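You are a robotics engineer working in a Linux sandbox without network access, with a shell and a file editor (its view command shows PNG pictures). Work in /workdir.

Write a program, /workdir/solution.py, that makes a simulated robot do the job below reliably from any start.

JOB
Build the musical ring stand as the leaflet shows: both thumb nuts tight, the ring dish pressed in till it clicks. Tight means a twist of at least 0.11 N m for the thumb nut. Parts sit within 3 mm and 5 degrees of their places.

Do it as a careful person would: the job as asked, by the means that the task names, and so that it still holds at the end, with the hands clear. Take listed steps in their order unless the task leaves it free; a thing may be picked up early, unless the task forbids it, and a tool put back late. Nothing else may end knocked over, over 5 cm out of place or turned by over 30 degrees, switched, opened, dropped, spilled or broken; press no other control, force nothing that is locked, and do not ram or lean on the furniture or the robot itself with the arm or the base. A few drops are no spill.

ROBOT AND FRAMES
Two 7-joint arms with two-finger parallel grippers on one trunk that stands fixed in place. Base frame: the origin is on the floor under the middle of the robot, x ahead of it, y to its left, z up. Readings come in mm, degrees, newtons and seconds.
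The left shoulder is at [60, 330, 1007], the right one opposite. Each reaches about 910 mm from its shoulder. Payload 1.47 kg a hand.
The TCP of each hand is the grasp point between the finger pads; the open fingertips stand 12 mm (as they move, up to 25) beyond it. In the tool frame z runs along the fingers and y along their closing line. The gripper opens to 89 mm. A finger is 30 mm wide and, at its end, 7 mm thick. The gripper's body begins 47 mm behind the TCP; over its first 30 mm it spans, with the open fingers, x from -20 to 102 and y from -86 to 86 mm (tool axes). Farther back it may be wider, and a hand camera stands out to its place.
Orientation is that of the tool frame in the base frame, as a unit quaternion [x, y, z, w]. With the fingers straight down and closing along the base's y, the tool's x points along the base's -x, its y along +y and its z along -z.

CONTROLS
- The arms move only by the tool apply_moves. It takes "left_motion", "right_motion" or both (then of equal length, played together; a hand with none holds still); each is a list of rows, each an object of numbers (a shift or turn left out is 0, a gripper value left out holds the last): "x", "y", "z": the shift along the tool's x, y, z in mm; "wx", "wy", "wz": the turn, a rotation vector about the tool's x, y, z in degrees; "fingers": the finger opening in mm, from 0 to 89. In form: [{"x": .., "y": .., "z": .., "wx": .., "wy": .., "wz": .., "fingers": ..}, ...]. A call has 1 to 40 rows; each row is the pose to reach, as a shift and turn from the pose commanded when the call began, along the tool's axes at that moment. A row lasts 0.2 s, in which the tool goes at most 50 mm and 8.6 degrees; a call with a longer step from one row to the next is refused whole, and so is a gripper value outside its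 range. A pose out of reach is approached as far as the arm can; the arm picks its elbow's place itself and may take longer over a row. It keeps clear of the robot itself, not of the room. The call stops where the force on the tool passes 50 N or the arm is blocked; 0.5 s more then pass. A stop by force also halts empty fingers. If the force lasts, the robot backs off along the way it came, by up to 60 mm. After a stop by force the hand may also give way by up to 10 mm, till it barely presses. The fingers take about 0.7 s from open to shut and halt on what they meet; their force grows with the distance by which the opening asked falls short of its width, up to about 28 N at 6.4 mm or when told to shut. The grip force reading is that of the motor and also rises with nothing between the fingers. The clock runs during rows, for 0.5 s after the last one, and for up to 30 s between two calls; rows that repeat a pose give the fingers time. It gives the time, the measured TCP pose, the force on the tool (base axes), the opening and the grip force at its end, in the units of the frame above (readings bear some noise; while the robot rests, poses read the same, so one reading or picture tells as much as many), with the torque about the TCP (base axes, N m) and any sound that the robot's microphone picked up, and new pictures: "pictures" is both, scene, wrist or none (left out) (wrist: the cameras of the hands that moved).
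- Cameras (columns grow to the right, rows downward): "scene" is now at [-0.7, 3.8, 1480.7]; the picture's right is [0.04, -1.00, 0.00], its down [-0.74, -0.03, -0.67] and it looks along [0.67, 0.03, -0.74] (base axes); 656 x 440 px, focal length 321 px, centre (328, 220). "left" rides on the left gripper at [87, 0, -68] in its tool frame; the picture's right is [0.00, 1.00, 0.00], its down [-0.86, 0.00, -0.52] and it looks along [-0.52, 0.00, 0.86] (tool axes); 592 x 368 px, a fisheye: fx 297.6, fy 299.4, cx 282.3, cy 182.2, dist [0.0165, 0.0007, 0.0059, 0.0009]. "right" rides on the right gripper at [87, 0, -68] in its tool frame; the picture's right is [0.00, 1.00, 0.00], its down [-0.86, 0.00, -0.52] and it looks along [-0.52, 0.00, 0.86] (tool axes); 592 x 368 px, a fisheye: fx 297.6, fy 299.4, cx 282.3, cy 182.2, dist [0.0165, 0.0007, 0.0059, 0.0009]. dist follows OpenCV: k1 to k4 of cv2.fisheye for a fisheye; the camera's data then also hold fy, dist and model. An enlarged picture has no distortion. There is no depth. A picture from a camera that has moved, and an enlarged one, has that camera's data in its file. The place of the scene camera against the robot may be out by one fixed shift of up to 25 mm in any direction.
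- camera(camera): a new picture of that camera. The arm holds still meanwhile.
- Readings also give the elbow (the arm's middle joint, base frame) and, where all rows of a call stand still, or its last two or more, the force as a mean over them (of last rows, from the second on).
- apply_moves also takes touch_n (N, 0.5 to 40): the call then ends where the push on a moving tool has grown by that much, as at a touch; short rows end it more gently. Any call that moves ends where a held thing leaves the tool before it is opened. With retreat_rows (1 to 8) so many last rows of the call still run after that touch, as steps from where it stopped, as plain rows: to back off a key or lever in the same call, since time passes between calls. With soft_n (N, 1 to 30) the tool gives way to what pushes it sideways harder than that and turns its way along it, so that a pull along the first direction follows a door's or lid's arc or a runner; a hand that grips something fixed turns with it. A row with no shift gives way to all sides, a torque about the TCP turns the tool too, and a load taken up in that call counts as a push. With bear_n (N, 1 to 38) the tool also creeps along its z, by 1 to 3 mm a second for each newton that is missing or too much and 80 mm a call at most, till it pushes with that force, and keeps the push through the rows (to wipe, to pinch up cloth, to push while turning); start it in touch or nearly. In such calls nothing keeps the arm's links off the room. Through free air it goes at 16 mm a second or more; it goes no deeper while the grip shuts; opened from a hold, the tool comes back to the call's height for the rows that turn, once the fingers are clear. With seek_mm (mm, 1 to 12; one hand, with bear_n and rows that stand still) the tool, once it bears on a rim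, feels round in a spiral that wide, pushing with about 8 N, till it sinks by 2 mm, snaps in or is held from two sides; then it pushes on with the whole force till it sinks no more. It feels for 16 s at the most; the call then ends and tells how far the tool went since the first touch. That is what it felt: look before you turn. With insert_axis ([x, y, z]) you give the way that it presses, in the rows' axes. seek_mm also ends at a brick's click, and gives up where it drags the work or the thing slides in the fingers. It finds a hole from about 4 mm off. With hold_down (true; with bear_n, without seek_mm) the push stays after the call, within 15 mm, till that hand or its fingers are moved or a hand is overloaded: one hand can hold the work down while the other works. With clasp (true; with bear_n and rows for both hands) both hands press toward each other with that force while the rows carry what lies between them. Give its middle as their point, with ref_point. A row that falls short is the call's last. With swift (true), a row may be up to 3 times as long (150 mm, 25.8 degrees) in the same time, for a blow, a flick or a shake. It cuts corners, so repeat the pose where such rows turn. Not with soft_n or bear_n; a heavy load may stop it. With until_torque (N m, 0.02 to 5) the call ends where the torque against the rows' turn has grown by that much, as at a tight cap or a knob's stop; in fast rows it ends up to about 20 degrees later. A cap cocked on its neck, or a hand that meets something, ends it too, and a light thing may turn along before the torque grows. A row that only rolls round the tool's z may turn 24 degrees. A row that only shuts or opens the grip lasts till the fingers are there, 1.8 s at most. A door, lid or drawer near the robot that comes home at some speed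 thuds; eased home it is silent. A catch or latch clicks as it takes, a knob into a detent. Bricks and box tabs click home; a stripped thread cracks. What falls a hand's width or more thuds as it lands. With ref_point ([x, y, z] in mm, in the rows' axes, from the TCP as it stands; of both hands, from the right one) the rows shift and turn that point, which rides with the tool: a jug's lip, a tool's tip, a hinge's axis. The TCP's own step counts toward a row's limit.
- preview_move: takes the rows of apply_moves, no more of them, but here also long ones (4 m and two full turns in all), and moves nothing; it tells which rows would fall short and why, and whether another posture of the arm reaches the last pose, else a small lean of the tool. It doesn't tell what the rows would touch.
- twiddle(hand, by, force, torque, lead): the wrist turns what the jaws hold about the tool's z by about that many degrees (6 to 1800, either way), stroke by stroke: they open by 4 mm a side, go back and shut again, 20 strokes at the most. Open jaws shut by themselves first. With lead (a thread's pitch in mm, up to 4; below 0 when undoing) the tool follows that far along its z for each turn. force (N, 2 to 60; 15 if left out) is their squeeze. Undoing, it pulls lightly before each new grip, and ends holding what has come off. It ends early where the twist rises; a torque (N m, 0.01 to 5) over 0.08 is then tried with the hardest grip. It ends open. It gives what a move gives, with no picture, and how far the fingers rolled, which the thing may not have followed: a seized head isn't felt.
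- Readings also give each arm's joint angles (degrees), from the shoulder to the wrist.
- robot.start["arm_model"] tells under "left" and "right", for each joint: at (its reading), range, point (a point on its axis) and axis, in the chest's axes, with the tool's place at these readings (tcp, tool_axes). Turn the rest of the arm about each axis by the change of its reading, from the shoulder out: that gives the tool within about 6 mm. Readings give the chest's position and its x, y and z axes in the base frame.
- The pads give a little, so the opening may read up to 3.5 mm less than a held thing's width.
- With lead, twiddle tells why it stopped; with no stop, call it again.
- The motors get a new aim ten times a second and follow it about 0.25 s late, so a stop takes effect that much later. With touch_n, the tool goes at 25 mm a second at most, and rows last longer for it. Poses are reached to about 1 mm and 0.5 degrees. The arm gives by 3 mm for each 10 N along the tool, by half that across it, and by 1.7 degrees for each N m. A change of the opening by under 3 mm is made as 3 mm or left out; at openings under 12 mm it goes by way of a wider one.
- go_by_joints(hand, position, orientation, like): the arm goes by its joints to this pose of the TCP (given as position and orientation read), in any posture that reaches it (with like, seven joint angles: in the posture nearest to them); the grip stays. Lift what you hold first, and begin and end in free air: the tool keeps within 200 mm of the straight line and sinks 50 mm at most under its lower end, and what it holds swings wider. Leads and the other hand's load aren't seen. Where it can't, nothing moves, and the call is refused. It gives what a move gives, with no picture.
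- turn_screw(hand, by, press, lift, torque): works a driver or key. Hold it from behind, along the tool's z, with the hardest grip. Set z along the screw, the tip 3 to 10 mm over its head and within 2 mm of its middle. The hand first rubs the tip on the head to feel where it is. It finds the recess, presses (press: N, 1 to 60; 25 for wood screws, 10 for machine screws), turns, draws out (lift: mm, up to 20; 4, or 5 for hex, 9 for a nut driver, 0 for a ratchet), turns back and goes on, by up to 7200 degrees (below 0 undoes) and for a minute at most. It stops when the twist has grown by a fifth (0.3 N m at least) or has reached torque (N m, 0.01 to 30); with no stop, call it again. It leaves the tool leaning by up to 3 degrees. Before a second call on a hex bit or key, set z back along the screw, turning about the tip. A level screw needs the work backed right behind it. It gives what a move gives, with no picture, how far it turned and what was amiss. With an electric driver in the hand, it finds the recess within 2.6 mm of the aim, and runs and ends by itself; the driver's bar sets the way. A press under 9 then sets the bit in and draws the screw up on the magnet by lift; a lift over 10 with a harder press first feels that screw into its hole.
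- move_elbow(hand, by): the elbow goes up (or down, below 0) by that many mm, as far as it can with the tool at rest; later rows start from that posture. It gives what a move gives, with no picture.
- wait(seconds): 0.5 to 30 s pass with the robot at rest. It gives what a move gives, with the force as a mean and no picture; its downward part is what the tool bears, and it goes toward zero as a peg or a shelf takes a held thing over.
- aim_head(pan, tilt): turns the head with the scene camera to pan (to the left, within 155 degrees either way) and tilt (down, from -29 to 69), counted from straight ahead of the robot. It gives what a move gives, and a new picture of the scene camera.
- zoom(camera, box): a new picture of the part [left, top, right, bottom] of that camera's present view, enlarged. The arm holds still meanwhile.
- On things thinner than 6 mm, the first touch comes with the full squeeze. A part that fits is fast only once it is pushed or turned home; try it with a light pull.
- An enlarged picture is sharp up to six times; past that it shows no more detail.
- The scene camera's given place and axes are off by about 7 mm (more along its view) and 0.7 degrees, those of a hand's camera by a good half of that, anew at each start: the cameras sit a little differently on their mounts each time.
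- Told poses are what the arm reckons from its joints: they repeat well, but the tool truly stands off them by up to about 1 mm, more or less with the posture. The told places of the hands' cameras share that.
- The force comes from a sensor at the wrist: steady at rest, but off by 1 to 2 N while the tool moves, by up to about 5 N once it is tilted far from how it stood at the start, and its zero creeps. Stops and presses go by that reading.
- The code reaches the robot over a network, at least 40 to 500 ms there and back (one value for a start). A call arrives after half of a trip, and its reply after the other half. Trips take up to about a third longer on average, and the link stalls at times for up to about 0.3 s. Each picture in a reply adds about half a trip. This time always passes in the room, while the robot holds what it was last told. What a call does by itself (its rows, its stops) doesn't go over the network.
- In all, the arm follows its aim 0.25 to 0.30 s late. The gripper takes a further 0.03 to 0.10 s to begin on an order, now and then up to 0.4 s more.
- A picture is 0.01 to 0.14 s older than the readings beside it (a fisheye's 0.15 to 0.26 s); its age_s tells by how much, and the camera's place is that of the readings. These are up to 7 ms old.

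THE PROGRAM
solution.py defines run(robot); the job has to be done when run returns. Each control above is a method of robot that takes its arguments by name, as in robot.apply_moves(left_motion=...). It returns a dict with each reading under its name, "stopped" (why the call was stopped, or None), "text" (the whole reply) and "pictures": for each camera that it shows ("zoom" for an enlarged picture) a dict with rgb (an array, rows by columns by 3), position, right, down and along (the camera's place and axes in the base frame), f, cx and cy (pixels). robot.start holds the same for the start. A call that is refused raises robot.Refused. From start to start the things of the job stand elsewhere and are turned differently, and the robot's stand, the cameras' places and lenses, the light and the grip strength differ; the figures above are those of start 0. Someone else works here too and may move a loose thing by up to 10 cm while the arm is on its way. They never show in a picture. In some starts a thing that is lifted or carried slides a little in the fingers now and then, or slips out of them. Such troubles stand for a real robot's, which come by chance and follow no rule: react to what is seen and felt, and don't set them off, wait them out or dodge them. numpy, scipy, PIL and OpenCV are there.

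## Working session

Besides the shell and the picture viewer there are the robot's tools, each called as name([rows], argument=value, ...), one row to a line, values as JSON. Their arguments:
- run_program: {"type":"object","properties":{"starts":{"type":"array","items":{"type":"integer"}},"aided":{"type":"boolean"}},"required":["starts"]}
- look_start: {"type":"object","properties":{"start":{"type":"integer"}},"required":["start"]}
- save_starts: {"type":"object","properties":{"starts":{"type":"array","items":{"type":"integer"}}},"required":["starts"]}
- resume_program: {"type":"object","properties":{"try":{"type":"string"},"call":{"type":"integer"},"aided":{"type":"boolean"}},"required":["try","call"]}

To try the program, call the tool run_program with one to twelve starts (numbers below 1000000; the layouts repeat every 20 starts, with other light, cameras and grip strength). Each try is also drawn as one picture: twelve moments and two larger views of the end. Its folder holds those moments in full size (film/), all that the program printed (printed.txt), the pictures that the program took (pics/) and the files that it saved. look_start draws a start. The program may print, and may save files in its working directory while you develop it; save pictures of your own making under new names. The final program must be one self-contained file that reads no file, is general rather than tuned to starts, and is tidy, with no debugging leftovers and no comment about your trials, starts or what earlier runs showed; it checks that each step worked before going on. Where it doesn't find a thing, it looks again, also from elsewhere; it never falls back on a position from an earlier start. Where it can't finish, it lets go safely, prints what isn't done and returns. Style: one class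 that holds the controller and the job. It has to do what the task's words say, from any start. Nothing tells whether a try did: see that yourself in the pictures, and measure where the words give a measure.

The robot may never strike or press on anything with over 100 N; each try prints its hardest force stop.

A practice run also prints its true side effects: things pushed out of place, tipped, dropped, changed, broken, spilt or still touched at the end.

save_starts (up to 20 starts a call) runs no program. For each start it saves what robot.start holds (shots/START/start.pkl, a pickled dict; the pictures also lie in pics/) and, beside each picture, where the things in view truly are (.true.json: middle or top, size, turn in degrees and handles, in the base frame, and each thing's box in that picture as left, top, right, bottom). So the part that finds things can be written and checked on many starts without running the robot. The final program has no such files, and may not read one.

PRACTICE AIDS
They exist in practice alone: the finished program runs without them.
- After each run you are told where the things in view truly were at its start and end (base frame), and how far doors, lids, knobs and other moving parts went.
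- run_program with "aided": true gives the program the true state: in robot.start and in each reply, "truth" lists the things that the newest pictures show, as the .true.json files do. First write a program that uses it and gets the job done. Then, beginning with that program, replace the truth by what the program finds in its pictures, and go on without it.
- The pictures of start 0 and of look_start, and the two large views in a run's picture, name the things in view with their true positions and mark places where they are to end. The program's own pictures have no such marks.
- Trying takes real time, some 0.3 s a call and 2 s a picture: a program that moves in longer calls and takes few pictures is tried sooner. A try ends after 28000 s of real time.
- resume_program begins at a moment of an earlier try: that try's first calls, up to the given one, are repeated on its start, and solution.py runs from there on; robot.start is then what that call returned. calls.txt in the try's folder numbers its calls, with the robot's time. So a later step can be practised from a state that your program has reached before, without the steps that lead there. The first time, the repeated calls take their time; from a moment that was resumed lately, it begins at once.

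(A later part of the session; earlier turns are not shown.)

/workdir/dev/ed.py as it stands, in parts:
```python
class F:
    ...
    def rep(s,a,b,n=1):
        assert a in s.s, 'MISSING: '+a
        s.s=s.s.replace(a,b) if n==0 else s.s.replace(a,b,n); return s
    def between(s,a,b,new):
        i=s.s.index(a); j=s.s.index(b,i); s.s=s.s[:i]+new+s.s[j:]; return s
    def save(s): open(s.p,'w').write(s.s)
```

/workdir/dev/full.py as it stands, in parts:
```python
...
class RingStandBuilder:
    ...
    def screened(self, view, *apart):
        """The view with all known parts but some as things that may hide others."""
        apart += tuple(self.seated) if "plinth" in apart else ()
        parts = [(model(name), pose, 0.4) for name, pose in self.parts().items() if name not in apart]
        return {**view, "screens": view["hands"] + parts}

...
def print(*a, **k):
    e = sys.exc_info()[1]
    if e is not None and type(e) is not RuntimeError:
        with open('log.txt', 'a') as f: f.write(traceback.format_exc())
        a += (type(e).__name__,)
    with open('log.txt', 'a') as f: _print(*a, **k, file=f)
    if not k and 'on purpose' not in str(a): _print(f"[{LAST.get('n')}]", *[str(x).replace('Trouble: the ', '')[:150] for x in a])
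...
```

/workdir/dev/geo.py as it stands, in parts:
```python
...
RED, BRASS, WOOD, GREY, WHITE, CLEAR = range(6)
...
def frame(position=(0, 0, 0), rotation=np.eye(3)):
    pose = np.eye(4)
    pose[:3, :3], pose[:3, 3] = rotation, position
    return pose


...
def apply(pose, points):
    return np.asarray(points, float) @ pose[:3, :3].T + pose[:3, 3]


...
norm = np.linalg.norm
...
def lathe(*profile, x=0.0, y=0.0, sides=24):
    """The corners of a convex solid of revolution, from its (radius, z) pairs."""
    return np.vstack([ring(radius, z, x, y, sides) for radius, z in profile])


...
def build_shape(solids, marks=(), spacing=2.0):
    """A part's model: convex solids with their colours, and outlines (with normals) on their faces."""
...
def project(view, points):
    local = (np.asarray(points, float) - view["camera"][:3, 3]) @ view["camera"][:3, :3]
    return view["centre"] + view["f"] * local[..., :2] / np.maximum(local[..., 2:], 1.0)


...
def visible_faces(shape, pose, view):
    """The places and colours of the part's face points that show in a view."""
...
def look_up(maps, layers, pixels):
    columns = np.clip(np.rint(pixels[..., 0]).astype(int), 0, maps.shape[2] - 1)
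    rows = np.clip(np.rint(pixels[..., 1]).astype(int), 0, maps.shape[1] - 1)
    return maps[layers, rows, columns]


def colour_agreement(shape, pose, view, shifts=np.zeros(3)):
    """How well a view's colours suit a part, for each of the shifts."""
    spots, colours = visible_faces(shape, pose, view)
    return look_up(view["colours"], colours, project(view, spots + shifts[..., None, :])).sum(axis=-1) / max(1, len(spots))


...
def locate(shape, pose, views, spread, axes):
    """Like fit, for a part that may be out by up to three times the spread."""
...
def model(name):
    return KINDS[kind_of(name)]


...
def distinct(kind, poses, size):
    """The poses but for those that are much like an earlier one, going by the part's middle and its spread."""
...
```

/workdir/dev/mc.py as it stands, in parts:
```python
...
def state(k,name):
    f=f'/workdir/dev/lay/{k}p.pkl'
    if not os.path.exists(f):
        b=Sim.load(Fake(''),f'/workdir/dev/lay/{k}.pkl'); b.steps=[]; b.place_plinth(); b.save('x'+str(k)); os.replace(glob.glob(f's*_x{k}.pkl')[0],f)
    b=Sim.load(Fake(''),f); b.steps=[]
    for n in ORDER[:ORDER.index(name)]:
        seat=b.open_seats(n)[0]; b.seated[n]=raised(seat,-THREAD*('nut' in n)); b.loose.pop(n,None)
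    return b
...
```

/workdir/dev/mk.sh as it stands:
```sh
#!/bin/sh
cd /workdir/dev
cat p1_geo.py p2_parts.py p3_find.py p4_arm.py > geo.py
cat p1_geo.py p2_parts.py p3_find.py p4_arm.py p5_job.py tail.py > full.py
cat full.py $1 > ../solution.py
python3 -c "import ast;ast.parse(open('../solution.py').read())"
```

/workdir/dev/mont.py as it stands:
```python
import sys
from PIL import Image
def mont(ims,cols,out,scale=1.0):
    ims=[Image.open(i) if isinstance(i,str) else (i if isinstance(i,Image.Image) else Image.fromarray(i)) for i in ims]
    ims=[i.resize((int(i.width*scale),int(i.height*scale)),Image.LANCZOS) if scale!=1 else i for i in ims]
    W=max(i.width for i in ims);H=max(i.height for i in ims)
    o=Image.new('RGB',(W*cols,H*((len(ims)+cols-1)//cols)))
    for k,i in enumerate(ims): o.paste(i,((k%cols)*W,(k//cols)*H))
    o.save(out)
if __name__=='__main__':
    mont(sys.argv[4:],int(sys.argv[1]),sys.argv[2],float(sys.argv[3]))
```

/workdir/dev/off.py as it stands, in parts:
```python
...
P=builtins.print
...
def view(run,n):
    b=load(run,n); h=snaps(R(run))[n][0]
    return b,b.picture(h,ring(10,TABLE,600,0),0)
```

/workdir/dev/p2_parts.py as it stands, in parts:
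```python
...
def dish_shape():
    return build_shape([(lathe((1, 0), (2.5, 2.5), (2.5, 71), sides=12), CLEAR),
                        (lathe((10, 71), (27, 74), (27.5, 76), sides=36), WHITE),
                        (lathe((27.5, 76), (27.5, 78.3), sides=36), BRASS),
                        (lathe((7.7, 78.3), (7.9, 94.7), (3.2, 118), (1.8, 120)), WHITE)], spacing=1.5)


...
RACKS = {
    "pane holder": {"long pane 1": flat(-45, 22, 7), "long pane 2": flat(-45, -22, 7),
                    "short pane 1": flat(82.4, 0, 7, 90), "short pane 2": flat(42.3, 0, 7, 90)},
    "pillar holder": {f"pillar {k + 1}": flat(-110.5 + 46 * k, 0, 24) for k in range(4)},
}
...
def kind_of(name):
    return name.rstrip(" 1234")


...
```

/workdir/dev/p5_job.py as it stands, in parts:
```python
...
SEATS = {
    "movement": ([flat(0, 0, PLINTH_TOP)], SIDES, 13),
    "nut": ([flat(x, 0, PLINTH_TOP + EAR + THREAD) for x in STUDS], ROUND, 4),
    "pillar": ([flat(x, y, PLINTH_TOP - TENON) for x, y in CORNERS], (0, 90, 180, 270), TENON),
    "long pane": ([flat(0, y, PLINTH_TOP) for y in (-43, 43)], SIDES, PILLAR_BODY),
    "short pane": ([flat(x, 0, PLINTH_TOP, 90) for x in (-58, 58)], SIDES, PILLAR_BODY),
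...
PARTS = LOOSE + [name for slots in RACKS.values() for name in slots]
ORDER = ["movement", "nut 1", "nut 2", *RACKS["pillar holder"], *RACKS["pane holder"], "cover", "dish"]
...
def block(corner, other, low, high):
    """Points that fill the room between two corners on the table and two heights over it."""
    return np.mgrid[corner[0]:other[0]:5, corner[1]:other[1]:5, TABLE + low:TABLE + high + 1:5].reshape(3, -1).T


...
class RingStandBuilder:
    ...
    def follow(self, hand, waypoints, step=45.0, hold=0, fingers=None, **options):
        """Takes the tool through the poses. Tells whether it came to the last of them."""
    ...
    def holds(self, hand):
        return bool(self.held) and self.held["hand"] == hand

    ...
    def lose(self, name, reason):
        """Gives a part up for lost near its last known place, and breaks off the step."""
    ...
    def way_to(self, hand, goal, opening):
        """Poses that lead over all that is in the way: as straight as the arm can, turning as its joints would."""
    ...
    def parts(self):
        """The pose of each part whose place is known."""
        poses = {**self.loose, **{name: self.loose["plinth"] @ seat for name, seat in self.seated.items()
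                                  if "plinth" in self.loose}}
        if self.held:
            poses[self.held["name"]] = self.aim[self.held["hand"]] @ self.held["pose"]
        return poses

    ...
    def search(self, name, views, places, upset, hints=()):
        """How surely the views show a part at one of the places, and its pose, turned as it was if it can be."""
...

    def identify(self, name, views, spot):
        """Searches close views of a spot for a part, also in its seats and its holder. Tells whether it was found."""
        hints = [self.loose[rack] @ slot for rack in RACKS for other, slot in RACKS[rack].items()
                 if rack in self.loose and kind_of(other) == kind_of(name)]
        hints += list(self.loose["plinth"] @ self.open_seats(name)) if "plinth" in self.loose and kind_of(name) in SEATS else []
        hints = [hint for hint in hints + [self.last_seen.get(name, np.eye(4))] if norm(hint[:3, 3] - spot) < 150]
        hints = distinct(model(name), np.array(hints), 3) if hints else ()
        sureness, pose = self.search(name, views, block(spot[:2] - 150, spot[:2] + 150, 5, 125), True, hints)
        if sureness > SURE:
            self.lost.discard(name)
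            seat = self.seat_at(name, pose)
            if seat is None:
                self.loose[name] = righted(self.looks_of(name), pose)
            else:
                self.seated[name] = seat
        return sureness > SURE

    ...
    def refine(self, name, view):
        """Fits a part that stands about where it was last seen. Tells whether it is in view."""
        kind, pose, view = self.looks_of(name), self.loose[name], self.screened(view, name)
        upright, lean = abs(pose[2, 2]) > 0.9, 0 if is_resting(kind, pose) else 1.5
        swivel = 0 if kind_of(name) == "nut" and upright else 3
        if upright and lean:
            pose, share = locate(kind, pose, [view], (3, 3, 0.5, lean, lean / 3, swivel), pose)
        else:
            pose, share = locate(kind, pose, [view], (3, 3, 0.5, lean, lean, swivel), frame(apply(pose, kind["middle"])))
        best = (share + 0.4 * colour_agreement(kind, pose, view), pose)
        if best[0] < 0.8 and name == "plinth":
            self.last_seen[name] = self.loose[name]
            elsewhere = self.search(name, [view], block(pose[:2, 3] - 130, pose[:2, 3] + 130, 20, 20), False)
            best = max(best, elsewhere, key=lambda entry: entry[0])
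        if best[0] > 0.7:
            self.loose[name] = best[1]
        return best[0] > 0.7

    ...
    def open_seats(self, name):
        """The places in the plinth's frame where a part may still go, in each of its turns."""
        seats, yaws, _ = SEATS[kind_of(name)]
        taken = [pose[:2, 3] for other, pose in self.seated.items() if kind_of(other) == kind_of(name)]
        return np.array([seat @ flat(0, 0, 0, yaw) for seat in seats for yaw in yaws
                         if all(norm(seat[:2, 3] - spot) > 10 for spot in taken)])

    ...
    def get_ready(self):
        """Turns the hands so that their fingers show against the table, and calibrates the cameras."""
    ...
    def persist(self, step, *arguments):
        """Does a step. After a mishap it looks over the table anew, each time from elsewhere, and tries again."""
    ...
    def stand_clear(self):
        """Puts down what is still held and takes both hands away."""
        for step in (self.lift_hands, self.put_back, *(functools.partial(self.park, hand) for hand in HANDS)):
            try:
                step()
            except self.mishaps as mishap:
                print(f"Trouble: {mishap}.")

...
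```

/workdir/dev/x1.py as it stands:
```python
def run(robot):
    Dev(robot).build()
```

```bash
cd /workdir/dev; export OPENBLAS_NUM_THREADS=1; cat > /tmp/t.py <<'E'
import sys; sys.path.insert(0,'/workdir/dev')
from off import *
ims=[]
for run in sorted(glob.glob('/workdir/runs/03[01]*')):
    for f in sorted(glob.glob(run+'/o*_lookdish.jpg'))[:3]:
        n=int(f.split('/')[-1][1:5]); b,v=view(run,n); k=model('dish'); pose=b.loose['dish']; v=b.screened(v,'dish')
        pose,share=locate(k,pose,[v],(3,3,0.5,0,0,3),frame(apply(pose,k['middle'])))
        spots,cols=visible_faces(k,pose,v); px=project(v,spots[cols==WHITE])
        im=cv2.GaussianBlur(v['rgb'].astype(np.float32),(0,0),0.8)/b.whites[v['hand']]; r,g,bl=np.moveaxis(im,2,0); w=(r-bl)/(r+.04); rd=(r-g)/(r+.04)
        cream=cv2.GaussianBlur(w+0.12*g,(0,0),1); gr=(np.abs(w)<.1)&(g>.5); med=np.median(cream[gr])
        q=lambda m: np.percentile(look_up(m[None],0,px),(15,50,85)).round(2)
        P(run[-8:],n,f'{share:.2f} {colour_agreement(k,pose,v):.2f}','w',q(w),'g',q(g),'cr',q(cream-med),'red',q(rd-.52*w),f'{med:.2f}')
E
python3 /tmp/t.py
```

```text
start110 532 0.90 0.97 w [0.08 0.08 0.09] g [1.1  1.27 1.41] cr [0.1  0.12 0.14] red [-0.01 -0.01 -0.01] 0.12
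start110 547 0.84 0.70 w [0.06 0.09 0.11] g [0.72 0.83 1.57] cr [0.06 0.08 0.13] red [-0.02 -0.01 -0.01] 0.12
start110 549 0.71 0.75 w [0.05 0.08 0.11] g [0.96 1.21 1.45] cr [0.09 0.12 0.13] red [-0.01 -0.01 -0.  ] 0.12
start112 580 0.87 0.95 w [0.08 0.09 0.1 ] g [0.98 1.13 1.22] cr [0.09 0.12 0.13] red [-0.01 -0.01 -0.01] 0.11
start112 595 0.79 0.90 w [0.08 0.09 0.11] g [0.82 1.07 1.22] cr [0.09 0.11 0.13] red [-0.02 -0.01 -0.01] 0.12
start112 597 0.81 -0.03 w [0.09 0.13 0.21] g [0.42 0.74 1.08] cr [0.07 0.12 0.16] red [-0.03 -0.02 -0.01] 0.12
start113 592 0.80 0.76 w [0.03 0.08 0.12] g [0.86 1.19 1.53] cr [0.07 0.12 0.13] red [-0.03 -0.01 -0.01] 0.11
start113 606 0.78 0.81 w [0.05 0.09 0.14] g [0.9  1.16 1.38] cr [0.08 0.11 0.13] red [-0.02 -0.01 -0.01] 0.13
start113 609 0.65 0.79 w [0.04 0.08 0.14] g [0.88 1.18 1.36] cr [0.08 0.11 0.13] red [-0.02 -0.01 -0.01] 0.11
start114 535 0.76 0.96 w [0.07 0.1  0.15] g [0.97 1.18 1.36] cr [0.1  0.13 0.14] red [-0.01 -0.01 -0.  ] 0.12
start114 550 0.81 0.80 w [0.06 0.1  0.12] g [0.66 0.78 1.44] cr [0.07 0.1  0.12] red [-0.02 -0.01 -0.  ] 0.11
start114 552 0.65 0.75 w [0.05 0.08 0.11] g [0.92 1.14 1.36] cr [0.09 0.11 0.12] red [-0.02 -0.01 -0.  ] 0.12
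_start19 702 0.82 0.98 w [0.14 0.15 0.16] g [0.64 0.73 0.79] cr [0.11 0.12 0.13] red [-0.02 -0.02 -0.02] 0.11
_start19 741 0.72 -0.23 w [0.09 0.1  0.11] g [1.   1.11 1.2 ] cr [0.11 0.12 0.13] red [-0.02 -0.01 -0.01] 0.11
_start19 764 0.72 -0.23 w [0.09 0.1  0.11] g [0.97 1.09 1.16] cr [0.11 0.12 0.13] red [-0.02 -0.01 -0.01] 0.11
_start20 619 0.85 0.94 w [0.08 0.09 0.11] g [1.03 1.15 1.28] cr [0.1  0.11 0.13] red [-0.02 -0.02 -0.01] 0.12
_start20 650 0.67 0.79 w [0.03 0.08 0.12] g [1.02 1.22 1.5 ] cr [0.11 0.13 0.15] red [-0.02 -0.01 -0.01] 0.11
_start23 745 0.87 0.87 w [0.07 0.07 0.08] g [1.08 1.17 1.24] cr [0.08 0.09 0.11] red [-0.01 -0.   -0.  ] 0.12
_start23 773 0.89 0.89 w [0.07 0.07 0.08] g [1.1  1.2  1.27] cr [0.08 0.09 0.11] red [-0.01 -0.   -0.  ] 0.12
_start23 801 0.63 0.68 w [0.03 0.08 0.12] g [1.12 1.32 1.59] cr [0.08 0.11 0.12] red [-0.01 -0.01 -0.  ] 0.13
_start36 789 0.80 0.97 w [0.13 0.13 0.14] g [0.7  0.82 0.94] cr [0.11 0.12 0.13] red [-0.02 -0.02 -0.02] 0.11
_start36 818 0.88 0.91 w [0.1  0.14 0.16] g [0.72 0.92 1.19] cr [0.11 0.13 0.14] red [-0.01 -0.01 -0.01] 0.12
_start36 848 0.84 0.51 w [0.1  0.15 0.26] g [0.49 0.74 1.25] cr [0.09 0.14 0.2 ] red [-0.02 -0.01 -0.01] 0.12
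```

```bash
cd /workdir/dev; cat ed.py; python3 - <<'E'
from ed import F
f=F('p2_parts.py')
f.rep('''    return build_shape([(lathe((1, 0), (2.5, 2.5), (2.5, 71), sides=12), CLEAR),
                        (lathe((10, 71), (27, 74), (27.5, 76), sides=36), WHITE),
                        (lathe((27.5, 76), (27.5, 78.3), sides=36), BRASS),
                        (lathe((7.7, 78.3), (7.9, 94.7), (3.2, 118), (1.8, 120)), WHITE)], spacing=1.5)
''','''    shape = build_shape([(lathe((1, 0), (2.5, 2.5), (2.5, 71), sides=12), CLEAR),
                         (lathe((10, 71), (27, 74), (27.5, 76), sides=36), WHITE),
                         (lathe((27.5, 76), (27.5, 78.3), sides=36), BRASS),
                         (lathe((7.7, 78.3), (7.9, 94.7), (3.2, 118), (1.8, 120)), WHITE)], spacing=1.5)
    faces_up = shape["faces"][:, 5] > 0.99
    shape["faces"][faces_up, 6] = WHITE
    return shape
''')
f.save()
f=F('p5_job.py')
f.between('    def identify(self','        sureness, pose = self.search(name, views, block(spot[:2] - 150','''    def likely_poses(self, name, spot):
        """Where near a spot a part may be: where it was last, or in a slot or a seat that its like has not taken."""
        kind, middle = kind_of(name), np.r_[model(name)["middle"], 1]
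        poses = [self.loose[rack] @ slot for rack in RACKS if rack in self.loose
                 for other, slot in RACKS[rack].items() if kind_of(other) == kind]
        poses += list(self.loose["plinth"] @ self.open_seats(name)) if "plinth" in self.loose and kind in SEATS else []
        poses += [self.last_seen[name]] if name in self.last_seen else []
        taken = [pose @ middle for other, pose in self.parts().items() if kind_of(other) == kind]
        poses = [pose for pose in poses if norm(pose[:3, 3] - spot) < 150
                 and all(norm(pose @ middle - place) > 10 for place in taken)]
        return distinct(model(name), np.array(poses), 3) if poses else ()

    def identify(self, name, views, spot):
        """Searches close views of a spot for a part, and notes where it is. Tells whether it was found."""
        hints = self.likely_poses(name, spot)
''')
f.save()
E
sed -n '/def likely_poses/,/def open_table/p' p5_job.py; sh mk.sh x1.py; export OPENBLAS_NUM_THREADS=1; python3 /tmp/t.py | cut -c1-26 | paste - - - -
```

```text
class F:
    def __init__(s,p): s.p='/workdir/dev/'+p; s.s=open(s.p).read()
    def rep(s,a,b,n=1):
        assert a in s.s, 'MISSING: '+a
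        s.s=s.s.replace(a,b) if n==0 else s.s.replace(a,b,n); return s
    def between(s,a,b,new):
        i=s.s.index(a); j=s.s.index(b,i); s.s=s.s[:i]+new+s.s[j:]; return s
    def save(s): open(s.p,'w').write(s.s)
    def likely_poses(self, name, spot):
        """Where near a spot a part may be: where it was last, or in a slot or a seat that its like has not taken."""
        kind, middle = kind_of(name), np.r_[model(name)["middle"], 1]
        poses = [self.loose[rack] @ slot for rack in RACKS if rack in self.loose
                 for other, slot in RACKS[rack].items() if kind_of(other) == kind]
        poses += list(self.loose["plinth"] @ self.open_seats(name)) if "plinth" in self.loose and kind in SEATS else []
        poses += [self.last_seen[name]] if name in self.last_seen else []
        taken = [pose @ middle for other, pose in self.parts().items() if kind_of(other) == kind]
        poses = [pose for pose in poses if norm(pose[:3, 3] - spot) < 150
                 and all(norm(pose @ middle - place) > 10 for place in taken)]
        return distinct(model(name), np.array(poses), 3) if poses else ()

    def identify(self, name, views, spot):
        """Searches close views of a spot for a part, and notes where it is. Tells whether it was found."""
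        hints = self.likely_poses(name, spot)
        sureness, pose = self.search(name, views, block(spot[:2] - 150, spot[:2] + 150, 5, 125), True, hints)
        if sureness > SURE:
            self.lost.discard(name)
            seat = self.seat_at(name, pose)
            if seat is None:
                self.loose[name] = righted(self.looks_of(name), pose)
            else:
                self.seated[name] = seat
        return sureness > SURE

    def open_table(self, points):
start110 532 0.90 0.97 w [	start110 547 0.84 0.70 w [	start110 549 0.71 0.75 w [	start112 580 0.87 0.95 w [
start112 595 0.79 0.90 w [	start112 597 0.81 -0.24 w 	start113 592 0.80 0.76 w [	start113 606 0.78 0.81 w [
start113 609 0.65 0.79 w [	start114 535 0.76 0.96 w [	start114 550 0.81 0.80 w [	start114 552 0.65 0.75 w [
_start19 702 0.82 0.98 w [	_start19 741 0.72 0.88 w [	_start19 764 0.72 0.88 w [	_start20 619 0.85 0.94 w [
_start20 650 0.67 0.79 w [	_start23 745 0.87 0.87 w [	_start23 773 0.89 0.89 w [	_start23 801 0.63 0.68 w [
_start36 789 0.80 0.97 w [	_start36 818 0.88 0.91 w [	_start36 848 0.84 0.51 w [	
```

```bash
cd /workdir/dev; python3 - <<'E'
from ed import F
f=F('p5_job.py')
f.rep("best = (share + 0.4 * colour_agreement(kind, pose, view), pose)","best = (share + 0.4 * max(0, colour_agreement(kind, pose, view)), pose)")
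f.save()
E
cat > x5.py <<'E'
ATTEMPTS = 5
class Dropper(Dev):
    def drop(s, hand, way, k):
        held = s.held; s.quota[held['name']] -= 1
        if k: s.follow(hand, way[:k])
        s.held = None
        s.follow(hand, way[k:k + 2], fingers=min(89, held['width'] + 16)); s.held = held
        s.lose(held['name'], f'was dropped on purpose at {k}/{len(way)}')
    def travel(s, hand, goal, fingers=None):
        if s.holds(hand) and s.quota.get(s.held['name']) and s.rng.random() < 0.85:
            way = s.way_to(hand, goal, round(s.state[hand + '_opening'])); way = [way[0], *way, way[-1], goal]
            u = s.rng.random(); n = len(way) - 2
            s.drop(hand, way, n - s.rng.integers(0, 4) if u < s.late or s.held['name'] in ('cover', 'dish') else s.rng.integers(1, 4) if u < 0.8 else s.rng.integers(1, n))
        super().travel(hand, goal, fingers)
def run(robot):
    b = Dropper(robot); b.late = 0.35; b.quota = {'pillar 2': 1, 'pillar 4': 1, 'long pane 1': 1, 'long pane 2': 1, 'short pane 1': 1, 'short pane 2': 1, 'cover': 1, 'dish': 1}
    b.rng = np.random.default_rng(int(abs(robot.start['right_position'][1]) * 10) + 1)
    try: b.get_ready(); b.persist(b.place_plinth); b.save('plinth')
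    except RuntimeError: return print('FAILED plinth')
    for n in ORDER:
        if 'nut' in n: continue
        try: b.persist(b.build_in, n)
        except RuntimeError:
            print('FAILED', n); b.save('failed' + n)
            if 'pane' not in n: break
            PARTS.remove(n)
    b.stand_clear(); print('END')
E
sh mk.sh x5.py; cd ..; python3 -c "import solution"
```

```text
(no output)
```

run_program(starts=[21,27,29,35], aided=true)

```text
start 21: the program ran to its end; ended at 2521 s after 1053 calls; force stops 0; side effects: none; picture: runs/032_start21/film.png
truly, at the start (base frame, mm): wooden plinth middle [524.0, 102.0, 757.0], turned 166.0 degrees; music movement middle [488.0, -180.0, 749.0], turned -155.0 degrees; pillar middle [645.0, -36.0, 803.0], turned -93.0 degrees; pillar middle [643.0, -82.0, 803.0], turned -93.0 degrees; pillar middle [640.0, -128.0, 803.0], turned -93.0 degrees; pillar middle [638.0, -174.0, 803.0], turned -93.0 degrees; long pane middle [454.0, 373.0, 774.0], turned -87.0 degrees; long pane middle [498.0, 375.0, 774.0], turned -87.0 degrees; short pane middle [480.0, 287.0, 774.0], turned 3.0 degrees; short pane middle [482.0, 247.0, 774.0], turned 3.0 degrees; wooden cover middle [704.0, 373.0, 751.0], turned -21.0 degrees; thumb nut middle [493.0, -12.0, 750.0], turned 32.0 degrees; thumb nut middle [538.0, -99.0, 750.0], turned -77.0 degrees; ring dish middle [717.0, 58.0, 773.0], turned -74.0 degrees; pane holder middle [478.0, 329.0, 749.0], turned -87.0 degrees; pillar holder middle [639.0, -146.0, 757.0], turned -93.0 degrees
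truly, at the end (base frame, mm): wooden plinth middle [495.0, 54.0, 757.0], turned 91.0 degrees; music movement middle [495.0, 54.0, 770.0], turned 91.0 degrees; pillar middle [540.0, -3.0, 790.0], turned -178.0 degrees; pillar middle [454.0, -5.0, 790.0], turned -179.0 degrees; pillar middle [451.0, 111.0, 790.0], turned 1.0 degrees; pillar middle [537.0, 113.0, 790.0], turned 2.0 degrees; long pane middle [452.0, 53.0, 788.0], turned 91.0 degrees; long pane middle [552.0, 247.0, 752.0], turned 92.0 degrees; short pane middle [481.0, 285.0, 774.0], turned 2.0 degrees; short pane middle [546.0, 410.0, 752.0], turned 93.0 degrees; wooden cover middle [496.0, 53.0, 827.0], turned -88.0 degrees; thumb nut middle [688.0, 176.0, 753.0], turned 86.0 degrees; thumb nut middle [538.0, -99.0, 750.0], turned -77.0 degrees; ring dish middle [495.0, 54.0, 829.0], turned -77.0 degrees; pane holder middle [478.0, 329.0, 749.0], turned -88.0 degrees; pillar holder middle [639.0, -146.0, 757.0], turned -93.0 degrees
[318] Trouble: found no way to handle the long pane 1.
[329] Trouble: found no way to handle the long pane 1.
[341] Trouble: found no way to handle the long pane 1.
[353] Trouble: found no way to handle the long pane 1.
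[353] FAILED long pane 1
[439] long pane 2 is not where it was.
[605] short pane 1 is not where it was.
[640] short pane 1 is not where it was.
[675] short pane 1 is not where it was.
[710] short pane 1 is not where it was.
[710] FAILED short pane 1
[756] short pane 2 is not where it was.
[791] short pane 2 is not where it was.
[826] short pane 2 is not where it was.
[861] short pane 2 is not where it was.
[861] FAILED short pane 2
[1053] END

start 27: the program ran to its end; ended at 1814 s after 687 calls; force stops 0; side effects: none; picture: runs/032_start27/film.png
truly, at the start (base frame, mm): wooden plinth middle [591.0, -170.0, 757.0], turned -29.0 degrees; music movement middle [837.0, -183.0, 749.0], turned -75.0 degrees; pillar middle [744.0, -129.0, 803.0], turned -86.0 degrees; pillar middle [747.0, -175.0, 803.0], turned -86.0 degrees; pillar middle [749.0, -221.0, 803.0], turned -86.0 degrees; pillar middle [752.0, -267.0, 803.0], turned -86.0 degrees; long pane middle [564.0, 208.0, 774.0], turned -93.0 degrees; long pane middle [608.0, 206.0, 774.0], turned -93.0 degrees; short pane middle [582.0, 120.0, 774.0], turned -3.0 degrees; short pane middle [580.0, 80.0, 774.0], turned -3.0 degrees; wooden cover middle [766.0, 77.0, 751.0], turned 32.0 degrees; thumb nut middle [586.0, -19.0, 750.0], turned -34.0 degrees; thumb nut middle [595.0, -361.0, 750.0], turned 180.0 degrees; ring dish middle [749.0, -403.0, 773.0], turned -14.0 degrees; pane holder middle [584.0, 162.0, 749.0], turned -93.0 degrees; pillar holder middle [751.0, -239.0, 757.0], turned -86.0 degrees
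truly, at the end (base frame, mm): wooden plinth middle [557.0, -41.0, 757.0], turned 1.0 degrees; music movement middle [557.0, -41.0, 770.0], turned 1.0 degrees; pillar middle [498.0, 1.0, 790.0], turned -89.0 degrees; pillar middle [500.0, -85.0, 790.0], turned 91.0 degrees; pillar middle [616.0, -83.0, 790.0], turned -90.0 degrees; pillar middle [614.0, 3.0, 790.0], turned 1.0 degrees; long pane middle [558.0, -83.0, 788.0], turned 2.0 degrees; long pane middle [557.0, 2.0, 788.0], turned -179.0 degrees; short pane middle [500.0, -42.0, 788.0], turned -89.0 degrees; short pane middle [616.0, -39.0, 788.0], turned -89.0 degrees; wooden cover middle [557.0, -41.0, 827.0], turned 1.0 degrees; thumb nut middle [700.0, -51.0, 753.0], turned 150.0 degrees; thumb nut middle [595.0, -361.0, 750.0], turned 180.0 degrees; ring dish middle [749.0, -403.0, 773.0], turned -14.0 degrees; pane holder middle [584.0, 162.0, 749.0], turned -93.0 degrees; slotted step middle [530.0, 605.0, 749.0], turned -89.0 degrees
[595] plinth is not to be seen.
[625] plinth is not to be seen.
[654] plinth is not to be seen.
[682] plinth is not to be seen.
[682] FAILED cover
[687] END

start 29: the program ran to its end; ended at 1746 s after 715 calls; force stops 0; side effects: none; picture: runs/032_start29/film.png
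truly, at the start (base frame, mm): wooden plinth middle [670.0, -3.0, 757.0], turned 27.0 degrees; music movement middle [476.0, -45.0, 749.0], turned 31.0 degrees; pillar middle [665.0, -156.0, 803.0], turned -90.0 degrees; pillar middle [664.0, -202.0, 803.0], turned -90.0 degrees; pillar middle [664.0, -248.0, 803.0], turned -90.0 degrees; pillar middle [664.0, -294.0, 803.0], turned -90.0 degrees; long pane middle [463.0, 289.0, 774.0], turned -111.0 degrees; long pane middle [504.0, 274.0, 774.0], turned -111.0 degrees; short pane middle [453.0, 200.0, 774.0], turned -21.0 degrees; short pane middle [439.0, 163.0, 774.0], turned -21.0 degrees; wooden cover middle [787.0, 203.0, 751.0], turned 15.0 degrees; thumb nut middle [440.0, -185.0, 750.0], turned -139.0 degrees; thumb nut middle [743.0, -238.0, 750.0], turned -149.0 degrees; ring dish middle [561.0, -270.0, 773.0], turned 14.0 degrees; pillar holder middle [664.0, -266.0, 757.0], turned -90.0 degrees; pane holder middle [468.0, 239.0, 749.0], turned -111.0 degrees
truly, at the end (base frame, mm): wooden plinth middle [544.0, -5.0, 757.0], turned -3.0 degrees; music movement middle [544.0, -5.0, 770.0], turned -3.0 degrees; pillar middle [600.0, -51.0, 790.0], turned 177.0 degrees; pillar middle [484.0, -45.0, 790.0], turned -92.0 degrees; pillar middle [603.0, 31.0, 790.0], turned -3.0 degrees; pillar middle [488.0, 38.0, 790.0], turned 177.0 degrees; long pane middle [545.0, 35.0, 788.0], turned 176.0 degrees; long pane middle [543.0, -47.0, 788.0], turned -3.0 degrees; short pane middle [471.0, 200.0, 760.0], turned -8.0 degrees; short pane middle [555.0, 292.0, 754.0], turned 69.0 degrees; wooden cover middle [603.0, 80.0, 789.0], turned 3.0 degrees; thumb nut middle [440.0, -185.0, 750.0], turned -139.0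 degrees; thumb nut middle [743.0, -238.0, 750.0], turned -149.0 degrees; ring dish middle [561.0, -270.0, 773.0], turned 14.0 degrees; pane holder middle [468.0, 240.0, 749.0], turned -111.0 degrees; pillar holder middle [666.0, -266.0, 757.0], turned -91.0 degrees
[384] short pane 1 is not where it was.
[420] short pane 1 is not where it was.
[456] short pane 1 is not where it was.
[493] short pane 1 is not where it was.
[493] FAILED short pane 1
[538] short pane 2 is not where it was.
[574] short pane 2 is not where it was.
[610] short pane 2 is not where it was.
[647] short pane 2 is not where it was.
[647] FAILED short pane 2
[677] Trouble: found no way to handle the cover.
[688] Trouble: found no way to handle the cover.
[700] Trouble: found no way to handle the cover.
[712] Trouble: found no way to handle the cover.
[712] FAILED cover
[715] END

start 35: the program ran to its end; ended at 2234 s after 855 calls; force stops 0; side effects: none; picture: runs/032_start35/film.png
truly, at the start (base frame, mm): wooden plinth middle [738.0, 224.0, 757.0], turned 124.0 degrees; music movement middle [496.0, -178.0, 749.0], turned -132.0 degrees; pillar middle [703.0, -3.0, 803.0], turned -88.0 degrees; pillar middle [705.0, -49.0, 803.0], turned -88.0 degrees; pillar middle [707.0, -95.0, 803.0], turned -88.0 degrees; pillar middle [708.0, -141.0, 803.0], turned -88.0 degrees; long pane middle [516.0, 428.0, 774.0], turned -90.0 degrees; long pane middle [560.0, 428.0, 774.0], turned -90.0 degrees; short pane middle [539.0, 341.0, 774.0], turned 0.0 degrees; short pane middle [539.0, 301.0, 774.0], turned 0.0 degrees; wooden cover middle [698.0, 434.0, 751.0], turned -159.0 degrees; thumb nut middle [514.0, -73.0, 750.0], turned 76.0 degrees; thumb nut middle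 [488.0, 192.0, 750.0], turned -135.0 degrees; ring dish middle [769.0, -10.0, 773.0], turned -51.0 degrees; pane holder middle [539.0, 383.0, 749.0], turned -90.0 degrees
truly, at the end (base frame, mm): wooden plinth middle [542.0, 3.0, 757.0], turned 92.0 degrees; music movement middle [543.0, 3.0, 770.0], turned 92.0 degrees; pillar middle [583.0, 62.0, 789.0], turned -175.0 degrees; pillar middle [588.0, -54.0, 790.0], turned -178.0 degrees; pillar middle [502.0, -56.0, 790.0], turned -87.0 degrees; pillar middle [497.0, 59.0, 790.0], turned -178.0 degrees; long pane middle [586.0, 4.0, 788.0], turned -88.0 degrees; long pane middle [661.0, -178.0, 766.0], turned 3.0 degrees; short pane middle [541.0, 61.0, 788.0], turned 3.0 degrees; short pane middle [455.0, 428.0, 752.0], turned -90.0 degrees; wooden cover middle [543.0, 2.0, 827.0], turned 92.0 degrees; thumb nut middle [603.0, -163.0, 753.0], turned 124.0 degrees; thumb nut middle [479.0, 198.0, 749.0], turned -179.0 degrees; ring dish middle [543.0, 3.0, 829.0], turned 86.0 degrees; pane holder middle [526.0, 373.0, 749.0], turned -90.0 degrees; pillar holder middle [708.0, -112.0, 757.0], turned -87.0 degrees
[324] long pane 2 did not come between the fingers.
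[419] long pane 2 is not where it was.
[460] long pane 2 is not where it was.
[502] long pane 2 is not where it was.
[502] FAILED long pane 2
[544] short pane 1 slipped out of the fingers.
[583] short pane 1 is not where it was.
[632] short pane 1 did not come between the fingers.
[689] short pane 1 is not where it was.
[689] FAILED short pane 1
[837] dish does not sit in its place.
[855] END
```

```bash
cd /workdir; echo == 21; grep -E "purpose|hunt|drag|Trouble|route|look .* False|lower" runs/032_start21/log.txt | sed -n '/long pane 1/,$p' | cut -c1-150 | head -90
```

```text
== 21
[279 554s] route long pane 1 left pick [500. 375. 807.  93.   0.] place [539.  55. 821.  91.   0.] w 4 True 0.6s
Trouble: the long pane 1 was dropped on purpose at 8/12.
[311 634s] hunt long pane 1 [524.  68.] False 0.42 [555. 217. 796.] [-0.91  0.42  0.  ]  17s
[318 680s] hunt long pane 1 [578. 251.] True 1.12 [552. 247. 749.] [ 0.01  0.91 -0.41]  12s
[318 680s] route long pane 1 None
[318 680s] drag long pane 1 [552. 247. 749.] () 2s
Trouble: found no way to handle the long pane 1.
[329 724s] route long pane 1 None
[329 724s] drag long pane 1 [552. 247. 749.] () 2s
Trouble: found no way to handle the long pane 1.
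[341 767s] route long pane 1 None
[341 767s] drag long pane 1 [552. 247. 749.] () 2s
Trouble: found no way to handle the long pane 1.
[353 808s] route long pane 1 None
[353 808s] drag long pane 1 [552. 247. 749.] () 2s
Trouble: found no way to handle the long pane 1.
[353 808s] route long pane 2 left pick [456. 373. 807. -87.   0.] place [539.  55. 821.  91.   0.] w 4 True 0.5s
Trouble: the long pane 2 was dropped on purpose at 18/22.
[389 915s] hunt long pane 2 [524.  68.] True 1.07 [513.  21. 772.] [ 0.02 -0.89 -0.46]  14s
[389 915s] route long pane 2 None
[389 915s] route long pane 2 None
[389 915s] drag long pane 2 [513.  21. 772.] ('left', array([514.,  21., 802.]), array([ 0.,  0., -1.]), array([26., 15.])) 3s
[394 955s]   lower 3.1 [-1.2, 0.3, 1.1]
[404 980s] hunt long pane 2 [539.  37.] True 1.14 [572.  43. 755.] [0.28 0.96 0.03]  13s
[404 980s] route long pane 2 left pick [ 603.   49.  769. -166.   16.] place [ 665.  273.  764. -120.    0.] w 54 False 4.2s
[417 1022s]   lower 2.0 [-1.0, 0.1, 0.6]
[421 1026s] route long pane 2 left pick [ 652.  249.  764. -120.    0.] place [ 588. -164.  795.   -3.   82.] w 54 False 8.0s
[435 1059s]   lower 0.8 [-2.5, -0.6, -3.6]
[439 1063s]   look long pane 2 False 0.30 [0. 0.]
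Trouble: the long pane 2 is not where it was.
[461 1118s] hunt long pane 2 [ 613. -185.] True 1.05 [ 590. -164.  765.] [ 0.47 -0.88  0.02]  8s
[461 1118s] route long pane 2 left pick [ 580. -164.  784.  177.  -28.] place [ 588. -164.  795.   -3.   82.] w 54 False 4.2s
[479 1172s]   lower -0.3 [-2.9, -0.8, -3.6]
[483 1176s] route long pane 2 right pick [ 611. -202.  818.   67.   69.] place [453.  28. 824. -89. -20.] w 4 True 0.5s
[502 1221s]   lower 53.1 [1.6, -0.2, 0.5]
[514 1239s]   lower 1.0 [1.1, -0.2, 1.2]
[519 1243s] route short pane 1 left pick [484. 247. 808.   2.   0.] place [494. 110. 823.   1.   0.] w 4 True 0.6s
Trouble: the short pane 1 was dropped on purpose at 4/8.
[550 1318s] hunt short pane 1 [479. 123.] True 1.04 [482. 190. 739.] [ 0.   -1.   -0.03]  14s
[550 1318s] route short pane 1 None
[550 1318s] route short pane 1 None
[550 1318s] drag short pane 1 [482. 190. 742.] ('right', array([481., 191., 768.]), array([ 0.,  0., -1.]), array([-35., -20.])) 4s
[558 1370s]   lower 0.2 [1.5, -0.3, 0.2]
[570 1402s] hunt short pane 1 [447. 171.] True 0.98 [447. 170. 739.] [-0.    1.    0.02]  10s
[570 1402s] route short pane 1 left pick [447. 170. 759.  95.   0.] place [716. 240. 759.  90.   0.] w 75 False 8.6s
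[583 1442s]   lower -0.6 [-0.7, 0.0, 0.8]
[587 1446s] route short pane 1 left pick [716. 243. 763. -90.  45.] place [552. 412. 772.   3. -37.] w 75 False 7.7s
[601 1484s]   lower -1.0 [-0.8, -0.1, 1.6]
[605 1488s]   look short pane 1 False 0.21 [0. 0.]
Trouble: the short pane 1 is not where it was.
[624 1538s] hunt short pane 1 [534. 391.] True 1.17 [547. 411. 749.] [ 0.01 -0.93  0.37]  11s
[624 1538s] route short pane 1 left pick [552. 411. 770.   3.  23.] place [552. 412. 772.   3. -37.] w 75 False 8.8s
[636 1578s]   lower -0.9 [-0.8, -0.1, 3.4]
[640 1582s]   look short pane 1 False 0.23 [0. 0.]
Trouble: the short pane 1 is not where it was.
[659 1631s] hunt short pane 1 [541. 428.] True 1.14 [548. 411. 749.] [-0.   -0.93 -0.37]  8s
[659 1631s] route short pane 1 left pick [553. 411. 770.   4.  23.] place [552. 412. 772.   3. -37.] w 75 False 6.7s
[671 1666s]   lower -0.8 [-0.6, 0.0, 1.8]
[675 1670s]   look short pane 1 False 0.18 [0. 0.]
Trouble: the short pane 1 is not where it was.
[694 1719s] hunt short pane 1 [512. 404.] True 1.17 [549. 411. 747.] [-0.   -0.93 -0.36]  9s
[694 1719s] route short pane 1 left pick [554. 411. 768.   3.  24.] place [552. 412. 772.   3. -37.] w 75 False 6.4s
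[706 1754s]   lower -0.8 [-0.9, 0.4, 1.3]
[710 1758s]   look short pane 1 False 0.19 [0. 0.]
Trouble: the short pane 1 is not where it was.
[710 1758s] route short pane 2 left pick [483. 286. 807.   3.   0.] place [494. 110. 823.   1.   0.] w 4 True 0.4s
Trouble: the short pane 2 was dropped on purpose at 1/9.
[740 1825s] hunt short pane 2 [468. 265.] True 1.19 [547. 411. 750.] [-0.04  0.92  0.39]  12s
[740 1825s] route short pane 2 left pick [552. 411. 771.   1.  22.] place [552. 412. 772.   3. -37.] w 75 False 6.7s
[752 1864s]   lower -0.5 [-1.1, -0.2, 0.8]
[756 1868s]   look short pane 2 False 0.22 [0. 0.]
Trouble: the short pane 2 is not where it was.
[775 1917s] hunt short pane 2 [534. 391.] True 1.15 [547. 411. 748.] [-0.02  0.93  0.37]  7s
[775 1917s] route short pane 2 left pick [553. 411. 769.   3.  23.] place [552. 412. 772.   3. -37.] w 75 False 6.4s
[787 1952s]   lower -0.7 [-0.5, -0.3, 1.2]
[791 1956s]   look short pane 2 False 0.20 [0. 0.]
Trouble: the short pane 2 is not where it was.
[810 2005s] hunt short pane 2 [541. 428.] True 1.13 [546. 411. 748.] [ 0.01 -0.93  0.38]  12s
[810 2005s] route short pane 2 left pick [552. 411. 770.   2.  23.] place [552. 412. 772.   3. -37.] w 75 False 6.1s
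[822 2044s]   lower -0.6 [-0.6, -0.2, 1.3]
[826 2048s]   look short pane 2 False 0.19 [0. 0.]
Trouble: the short pane 2 is not where it was.
[845 2097s] hunt short pane 2 [512. 404.] True 1.16 [548. 412. 748.] [ 0.   -0.93  0.37]  8s
[845 2097s] route short pane 2 left pick [554. 412. 769.   2.  23.] place [552. 412. 772.   3. -37.] w 75 False 6.5s
[857 2132s]   lower -1.1 [-0.4, -0.3, 1.2]
[861 2136s]   look short pane 2 False 0.19 [0. 0.]
Trouble: the short pane 2 is not where it was.
[861 2136s] route cover left pick [706. 373. 775.  69.   0.] place [495.  52. 852.   1.   0.] w 27.6 True 0.4s
Trouble: the cover was dropped on purpose at 10/14.
[893 2211s] hunt cover [480.  65.] True 1.23 [538. 114. 822.] [-0. -0.  1.]  16s
```

```bash
cd /workdir; for s in 27 29 35; do echo == $s; grep -E "purpose|hunt|drag|Trouble|route|detect" runs/032_start$s/log.txt | sed -n '/pillar 2/,$p' | grep -v "True 0\.[0-9]s$" | sed 's/Trouble: the //; s/ was dropped on purpose//; s/  */ /g' | cut -c1-125 | awk '{k=$0; sub(/^\[[0-9]+ [0-9]+s\] /,"",k); k=substr(k,1,38); c[k]++; if (c[k]<=2) print}'; done
```

```text
== 27
pillar 2 at 3/14.
[155 314s] hunt pillar 2 [ 690. -138.] True 1.23 [ 683. -166. 760.] [-0.06 0.87 -0.49] 7s
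pillar 4 at 3/12.
[247 497s] hunt pillar 4 [ 685. -154.] True 1.13 [ 734. -233. 811.] [ 0. -0. 1.] 8s
long pane 1 at 1/10.
[301 616s] hunt long pane 1 [584. 183.] True 1.10 [608. 205. 772.] [-0. 0. 1.] 10s
long pane 2 at 9/12.
[351 726s] hunt long pane 2 [544. -72.] True 1.00 [560. -79. 785.] [ 0.43 -0.9 0. ] 13s
[351 726s] route long pane 2 left pick [ 551. -82. 805. -163. -26.] place [ 695. -179. 795. 4. 82.] w 54 False 7.4s
short pane 1 at 2/14.
[430 919s] hunt short pane 1 [573. 68.] True 1.07 [594. 84. 790.] [-0.82 -0.13 0.56] 13s
short pane 2 at 2/14.
[483 1035s] hunt short pane 2 [551. 99.] False 0.70 [595. 112. 797.] [-0.22 -0.21 0.95] 13s
[491 1074s] hunt short pane 2 [607. 111.] True 1.06 [606. 111. 791.] [-0.96 -0.18 -0.22] 14s
[491 1074s] route short pane 2 left pick [ 608. 136. 792. -120. 61.] place [688. 345. 767. 60. -15.] w 54 False 12.8s
[509 1133s] route short pane 2 left pick [692. 348. 763. 150. -30.] place [514. 245. 769. -3. 52.] w 75 False 13.7s
cover at 9/11.
[573 1269s] detect plinth False 0.02 [611. 522.96 740.01]
[581 1302s] hunt cover [541. -28.] True 1.21 [557. -42. 823.] [-0. 0. 1.] 15s
[588 1336s] hunt plinth [541. -28.] False 0.43 [557. -42. 761.] [-0. 0. 1.] 26s
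[595 1386s] hunt plinth [566. -28.] False 0.53 [557. -42. 761.] [-0. 0. 1.] 26s
plinth is not to be seen.
[609 1445s] detect plinth False -0.0 [713.9 556.64 740.15]
[617 1475s] hunt plinth [560. -60.] False 0.47 [557. -42. 761.] [-0. -0. 1.] 27s
[625 1526s] hunt plinth [563. -33.] False 0.48 [557. -42. 761.] [-0. 0. 1.] 22s
plinth is not to be seen.
[638 1577s] detect plinth False -0.02 [485.68 569.62 740.02]
[646 1605s] hunt plinth [567. -23.] False 0.52 [557. -41. 761.] [ 0. -0. 1.] 19s
[654 1656s] hunt plinth [559. -46.] False 0.50 [557. -41. 761.] [-0. -0.01 1. ] 19s
[667 1704s] detect plinth False -0.03 [507.21 149.52 740.01]
[675 1732s] hunt plinth [538. -47.] False 0.44 [557. -41. 761.] [-0. -0.01 1. ] 22s
[682 1782s] hunt plinth [559. -45.] False 0.53 [557. -41. 761.] [-0. -0. 1.] 21s
== 29
pillar 2 at 10/14.
[140 288s] hunt pillar 2 [469. -32.] True 1.17 [519. -77. 778.] [-0. -0. 1.] 5s
long pane 1 at 5/10.
[237 468s] hunt long pane 1 [525. 92.] True 0.97 [564. 136. 740.] [-0.03 -1. -0.03] 10s
[237 468s] route long pane 1 left pick [563. 135. 768. 48. 30.] place [ 611. -161. 797. 180. -52.] w 54 False 7.2s
long pane 2 at 9/11.
[316 657s] hunt long pane 2 [532. 51.] True 1.03 [543. 39. 810.] [-0.55 0.01 -0.83] 17s
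short pane 1 at 3/14.
[366 771s] hunt short pane 1 [474. 125.] True 1.16 [472. 98. 748.] [ 0. -0.94 -0.35] 15s
[366 771s] route short pane 1 left pick [ 474. 104. 773. -109. 25.] place [566. 289. 784. -21. -37.] w 75 False 11.6s
short pane 1 is not where it was.
[404 882s] hunt short pane 1 [552. 276.] True 1.15 [561. 289. 749.] [0. 0.92 0.39] 11s
[404 882s] route short pane 1 left pick [566. 287. 770. -21. 22.] place [568. 288. 772. -21. -37.] w 75 False 13.2s
short pane 1 is not where it was.
[440 984s] hunt short pane 1 [558. 313.] True 1.16 [561. 289. 749.] [ 0. -0.92 -0.4 ] 9s
[440 984s] route short pane 1 left pick [567. 287. 770. -21. 21.] place [568. 288. 772. -21. -37.] w 75 False 11.2s
[477 1084s] hunt short pane 1 [530. 289.] True 1.04 [561. 291. 750.] [-0. 0.92 0.39] 11s
[477 1084s] route short pane 1 left pick [567. 289. 771. -21. 22.] place [568. 288. 772. -21. -37.] w 75 False 14.9s
short pane 2 at 3/15.
[522 1195s] hunt short pane 2 [480. 155.] True 1.18 [561. 292. 749.] [-0. 0.91 -0.42] 13s
[522 1195s] route short pane 2 left pick [567. 289. 770. -21. 20.] place [568. 288. 772. -21. -37.] w 75 False 11.2s
short pane 2 is not where it was.
[558 1298s] hunt short pane 2 [552. 276.] True 1.13 [559. 290. 749.] [-0.01 0.91 -0.42] 13s
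[558 1298s] route short pane 2 left pick [565. 288. 770. -21. 20.] place [568. 288. 772. -21. -37.] w 75 False 12.9s
short pane 2 is not where it was.
[594 1403s] hunt short pane 2 [558. 313.] True 1.18 [558. 290. 750.] [ 0.01 -0.9 -0.44] 14s
[594 1403s] route short pane 2 left pick [565. 288. 771. -21. 19.] place [568. 288. 772. -21. -37.] w 75 False 19.8s
[631 1508s] hunt short pane 2 [530. 289.] True 1.16 [561. 289. 749.] [-0.01 -0.91 0.4 ] 14s
[631 1508s] route short pane 2 left pick [567. 287. 770. -20. 21.] place [568. 288. 772. -21. -37.] w 75 False 12.0s
cover at 7/12.
[677 1628s] hunt cover [560. 34.] True 1.29 [605. 73. 778.] [ 0. 0.71 -0.71] 17s
[677 1628s] route cover None
Trouble: found no way to handle the cover.
[688 1670s] route cover None
Trouble: found no way to handle the cover.
== 35
pillar 4 at 1/15.
[231 508s] hunt pillar 4 [ 672. -106.] True 1.26 [ 709. -140. 802.] [-0. -0. 1.] 7s
long pane 1 at 3/15.
[286 646s] hunt long pane 1 [551. 325.] True 1.03 [504. 439. 772.] [-0.01 0.15 0.99] 15s
[294 685s] hunt long pane 2 [501. 441.] True 1.03 [541. 378. 782.] [ 0.41 0.91 -0.05] 12s
[315 737s] route long pane 2 left pick [541. 387. 802. 84. -24.] place [ 659. -177. 795. 2. 82.] w 54 False 5.2s
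long pane 2 did not come between the fingers.
[336 791s] detect pane holder True 0.82 [525.99 383.31 739.67]
[344 822s] hunt long pane 2 [522. 396.] True 0.91 [553. 394. 759.] [-0. -1. -0.09] 10s
[352 855s] hunt short pane 2 [524. 354.] True 0.85 [521. 331. 772.] [-0.19 -0.1 0.98] 11s
[352 855s] route long pane 2 left pick [556. 398. 783. -91. -15.] place [ 657. -177. 793. 2. 67.] w 54 False 6.4s
long pane 2 at 8/23.
[402 997s] hunt long pane 2 [ 590. -124.] True 0.93 [654. -67. 774.] [-0.17 -0.98 0.09] 13s
[402 997s] route long pane 2 right pick [647. -69. 797. 33. -5.] place [ 657. -177. 793. 2. 67.] w 54 False 5.1s
long pane 2 is not where it was.
[443 1114s] hunt long pane 2 [ 691. -158.] True 1.08 [ 663. -177. 767.] [ 0.47 -0.88 -0. ] 15s
[443 1114s] route long pane 2 right pick [ 649. -178. 787. 3. 13.] place [ 657. -177. 793. 2. 67.] w 54 False 5.4s
long pane 2 is not where it was.
[485 1236s] hunt long pane 2 [ 663. -183.] True 1.14 [ 665. -175. 767.] [-0.47 -0.88 -0.01] 16s
[485 1236s] route long pane 2 right pick [ 650. -176. 788. 3. 13.] place [ 657. -177. 793. 2. 67.] w 54 False 5.6s
short pane 1 at 6/10.
[536 1381s] hunt short pane 1 [524. 75.] True 1.06 [515. 115. 740.] [ 0.01 -1. 0. ] 13s
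[536 1381s] route short pane 1 left pick [515. 115. 759. -83. 0.] place [ 718. 272. 759. -120. 0.] w 75 False 12.7s
short pane 1 slipped out of the fingers.
[565 1481s] hunt short pane 1 [520. 96.] True 0.84 [502. 112. 740.] [-0. -1. 0.02] 14s
[565 1481s] route short pane 1 left pick [501. 115. 764. -83. 45.] place [ 451. 431. 772. -180. -37.] w 75 False 10.3s
short pane 1 is not where it was.
[604 1607s] hunt short pane 1 [482. 448.] True 1.19 [458. 433. 751.] [0. 0.9 0.44] 13s
[604 1607s] route short pane 1 left pick [451. 432. 772. -0. -19.] place [451. 399. 772. 0. 37.] w 75 False 11.3s
short pane 1 did not come between the fingers.
[653 1740s] hunt short pane 1 [464. 384.] True 1.19 [463. 402. 753.] [ 0.01 -0.87 -0.49] 8s
[653 1740s] route short pane 1 left pick [452. 402. 771. -0. -0.] place [698. 157. 763. 120. -30.] w 75 False 7.9s
[670 1786s] route short pane 1 left pick [696. 161. 763. -60. 45.] place [ 451. 431. 772. -180. -37.] w 75 False 8.7s
short pane 1 is not where it was.
cover at 11/16.
[733 1931s] detect nut 2 True 1.09 [478.51 185.88 746.67]
[743 1968s] hunt cover [538. 48.] True 1.32 [565. 143. 758.] [-0.14 0.02 0.99] 13s
[764 2016s] route dish left pick [758. 4. 795. -56. 29.] place [718. 371. 795. -90. 29.] w 5 False 2.3s
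dish at 11/13.
[797 2109s] hunt dish [703. 351.] True 1.09 [722. 453. 767.] [-0.96 0.03 0.28] 6s
dish does not sit in its place.
```

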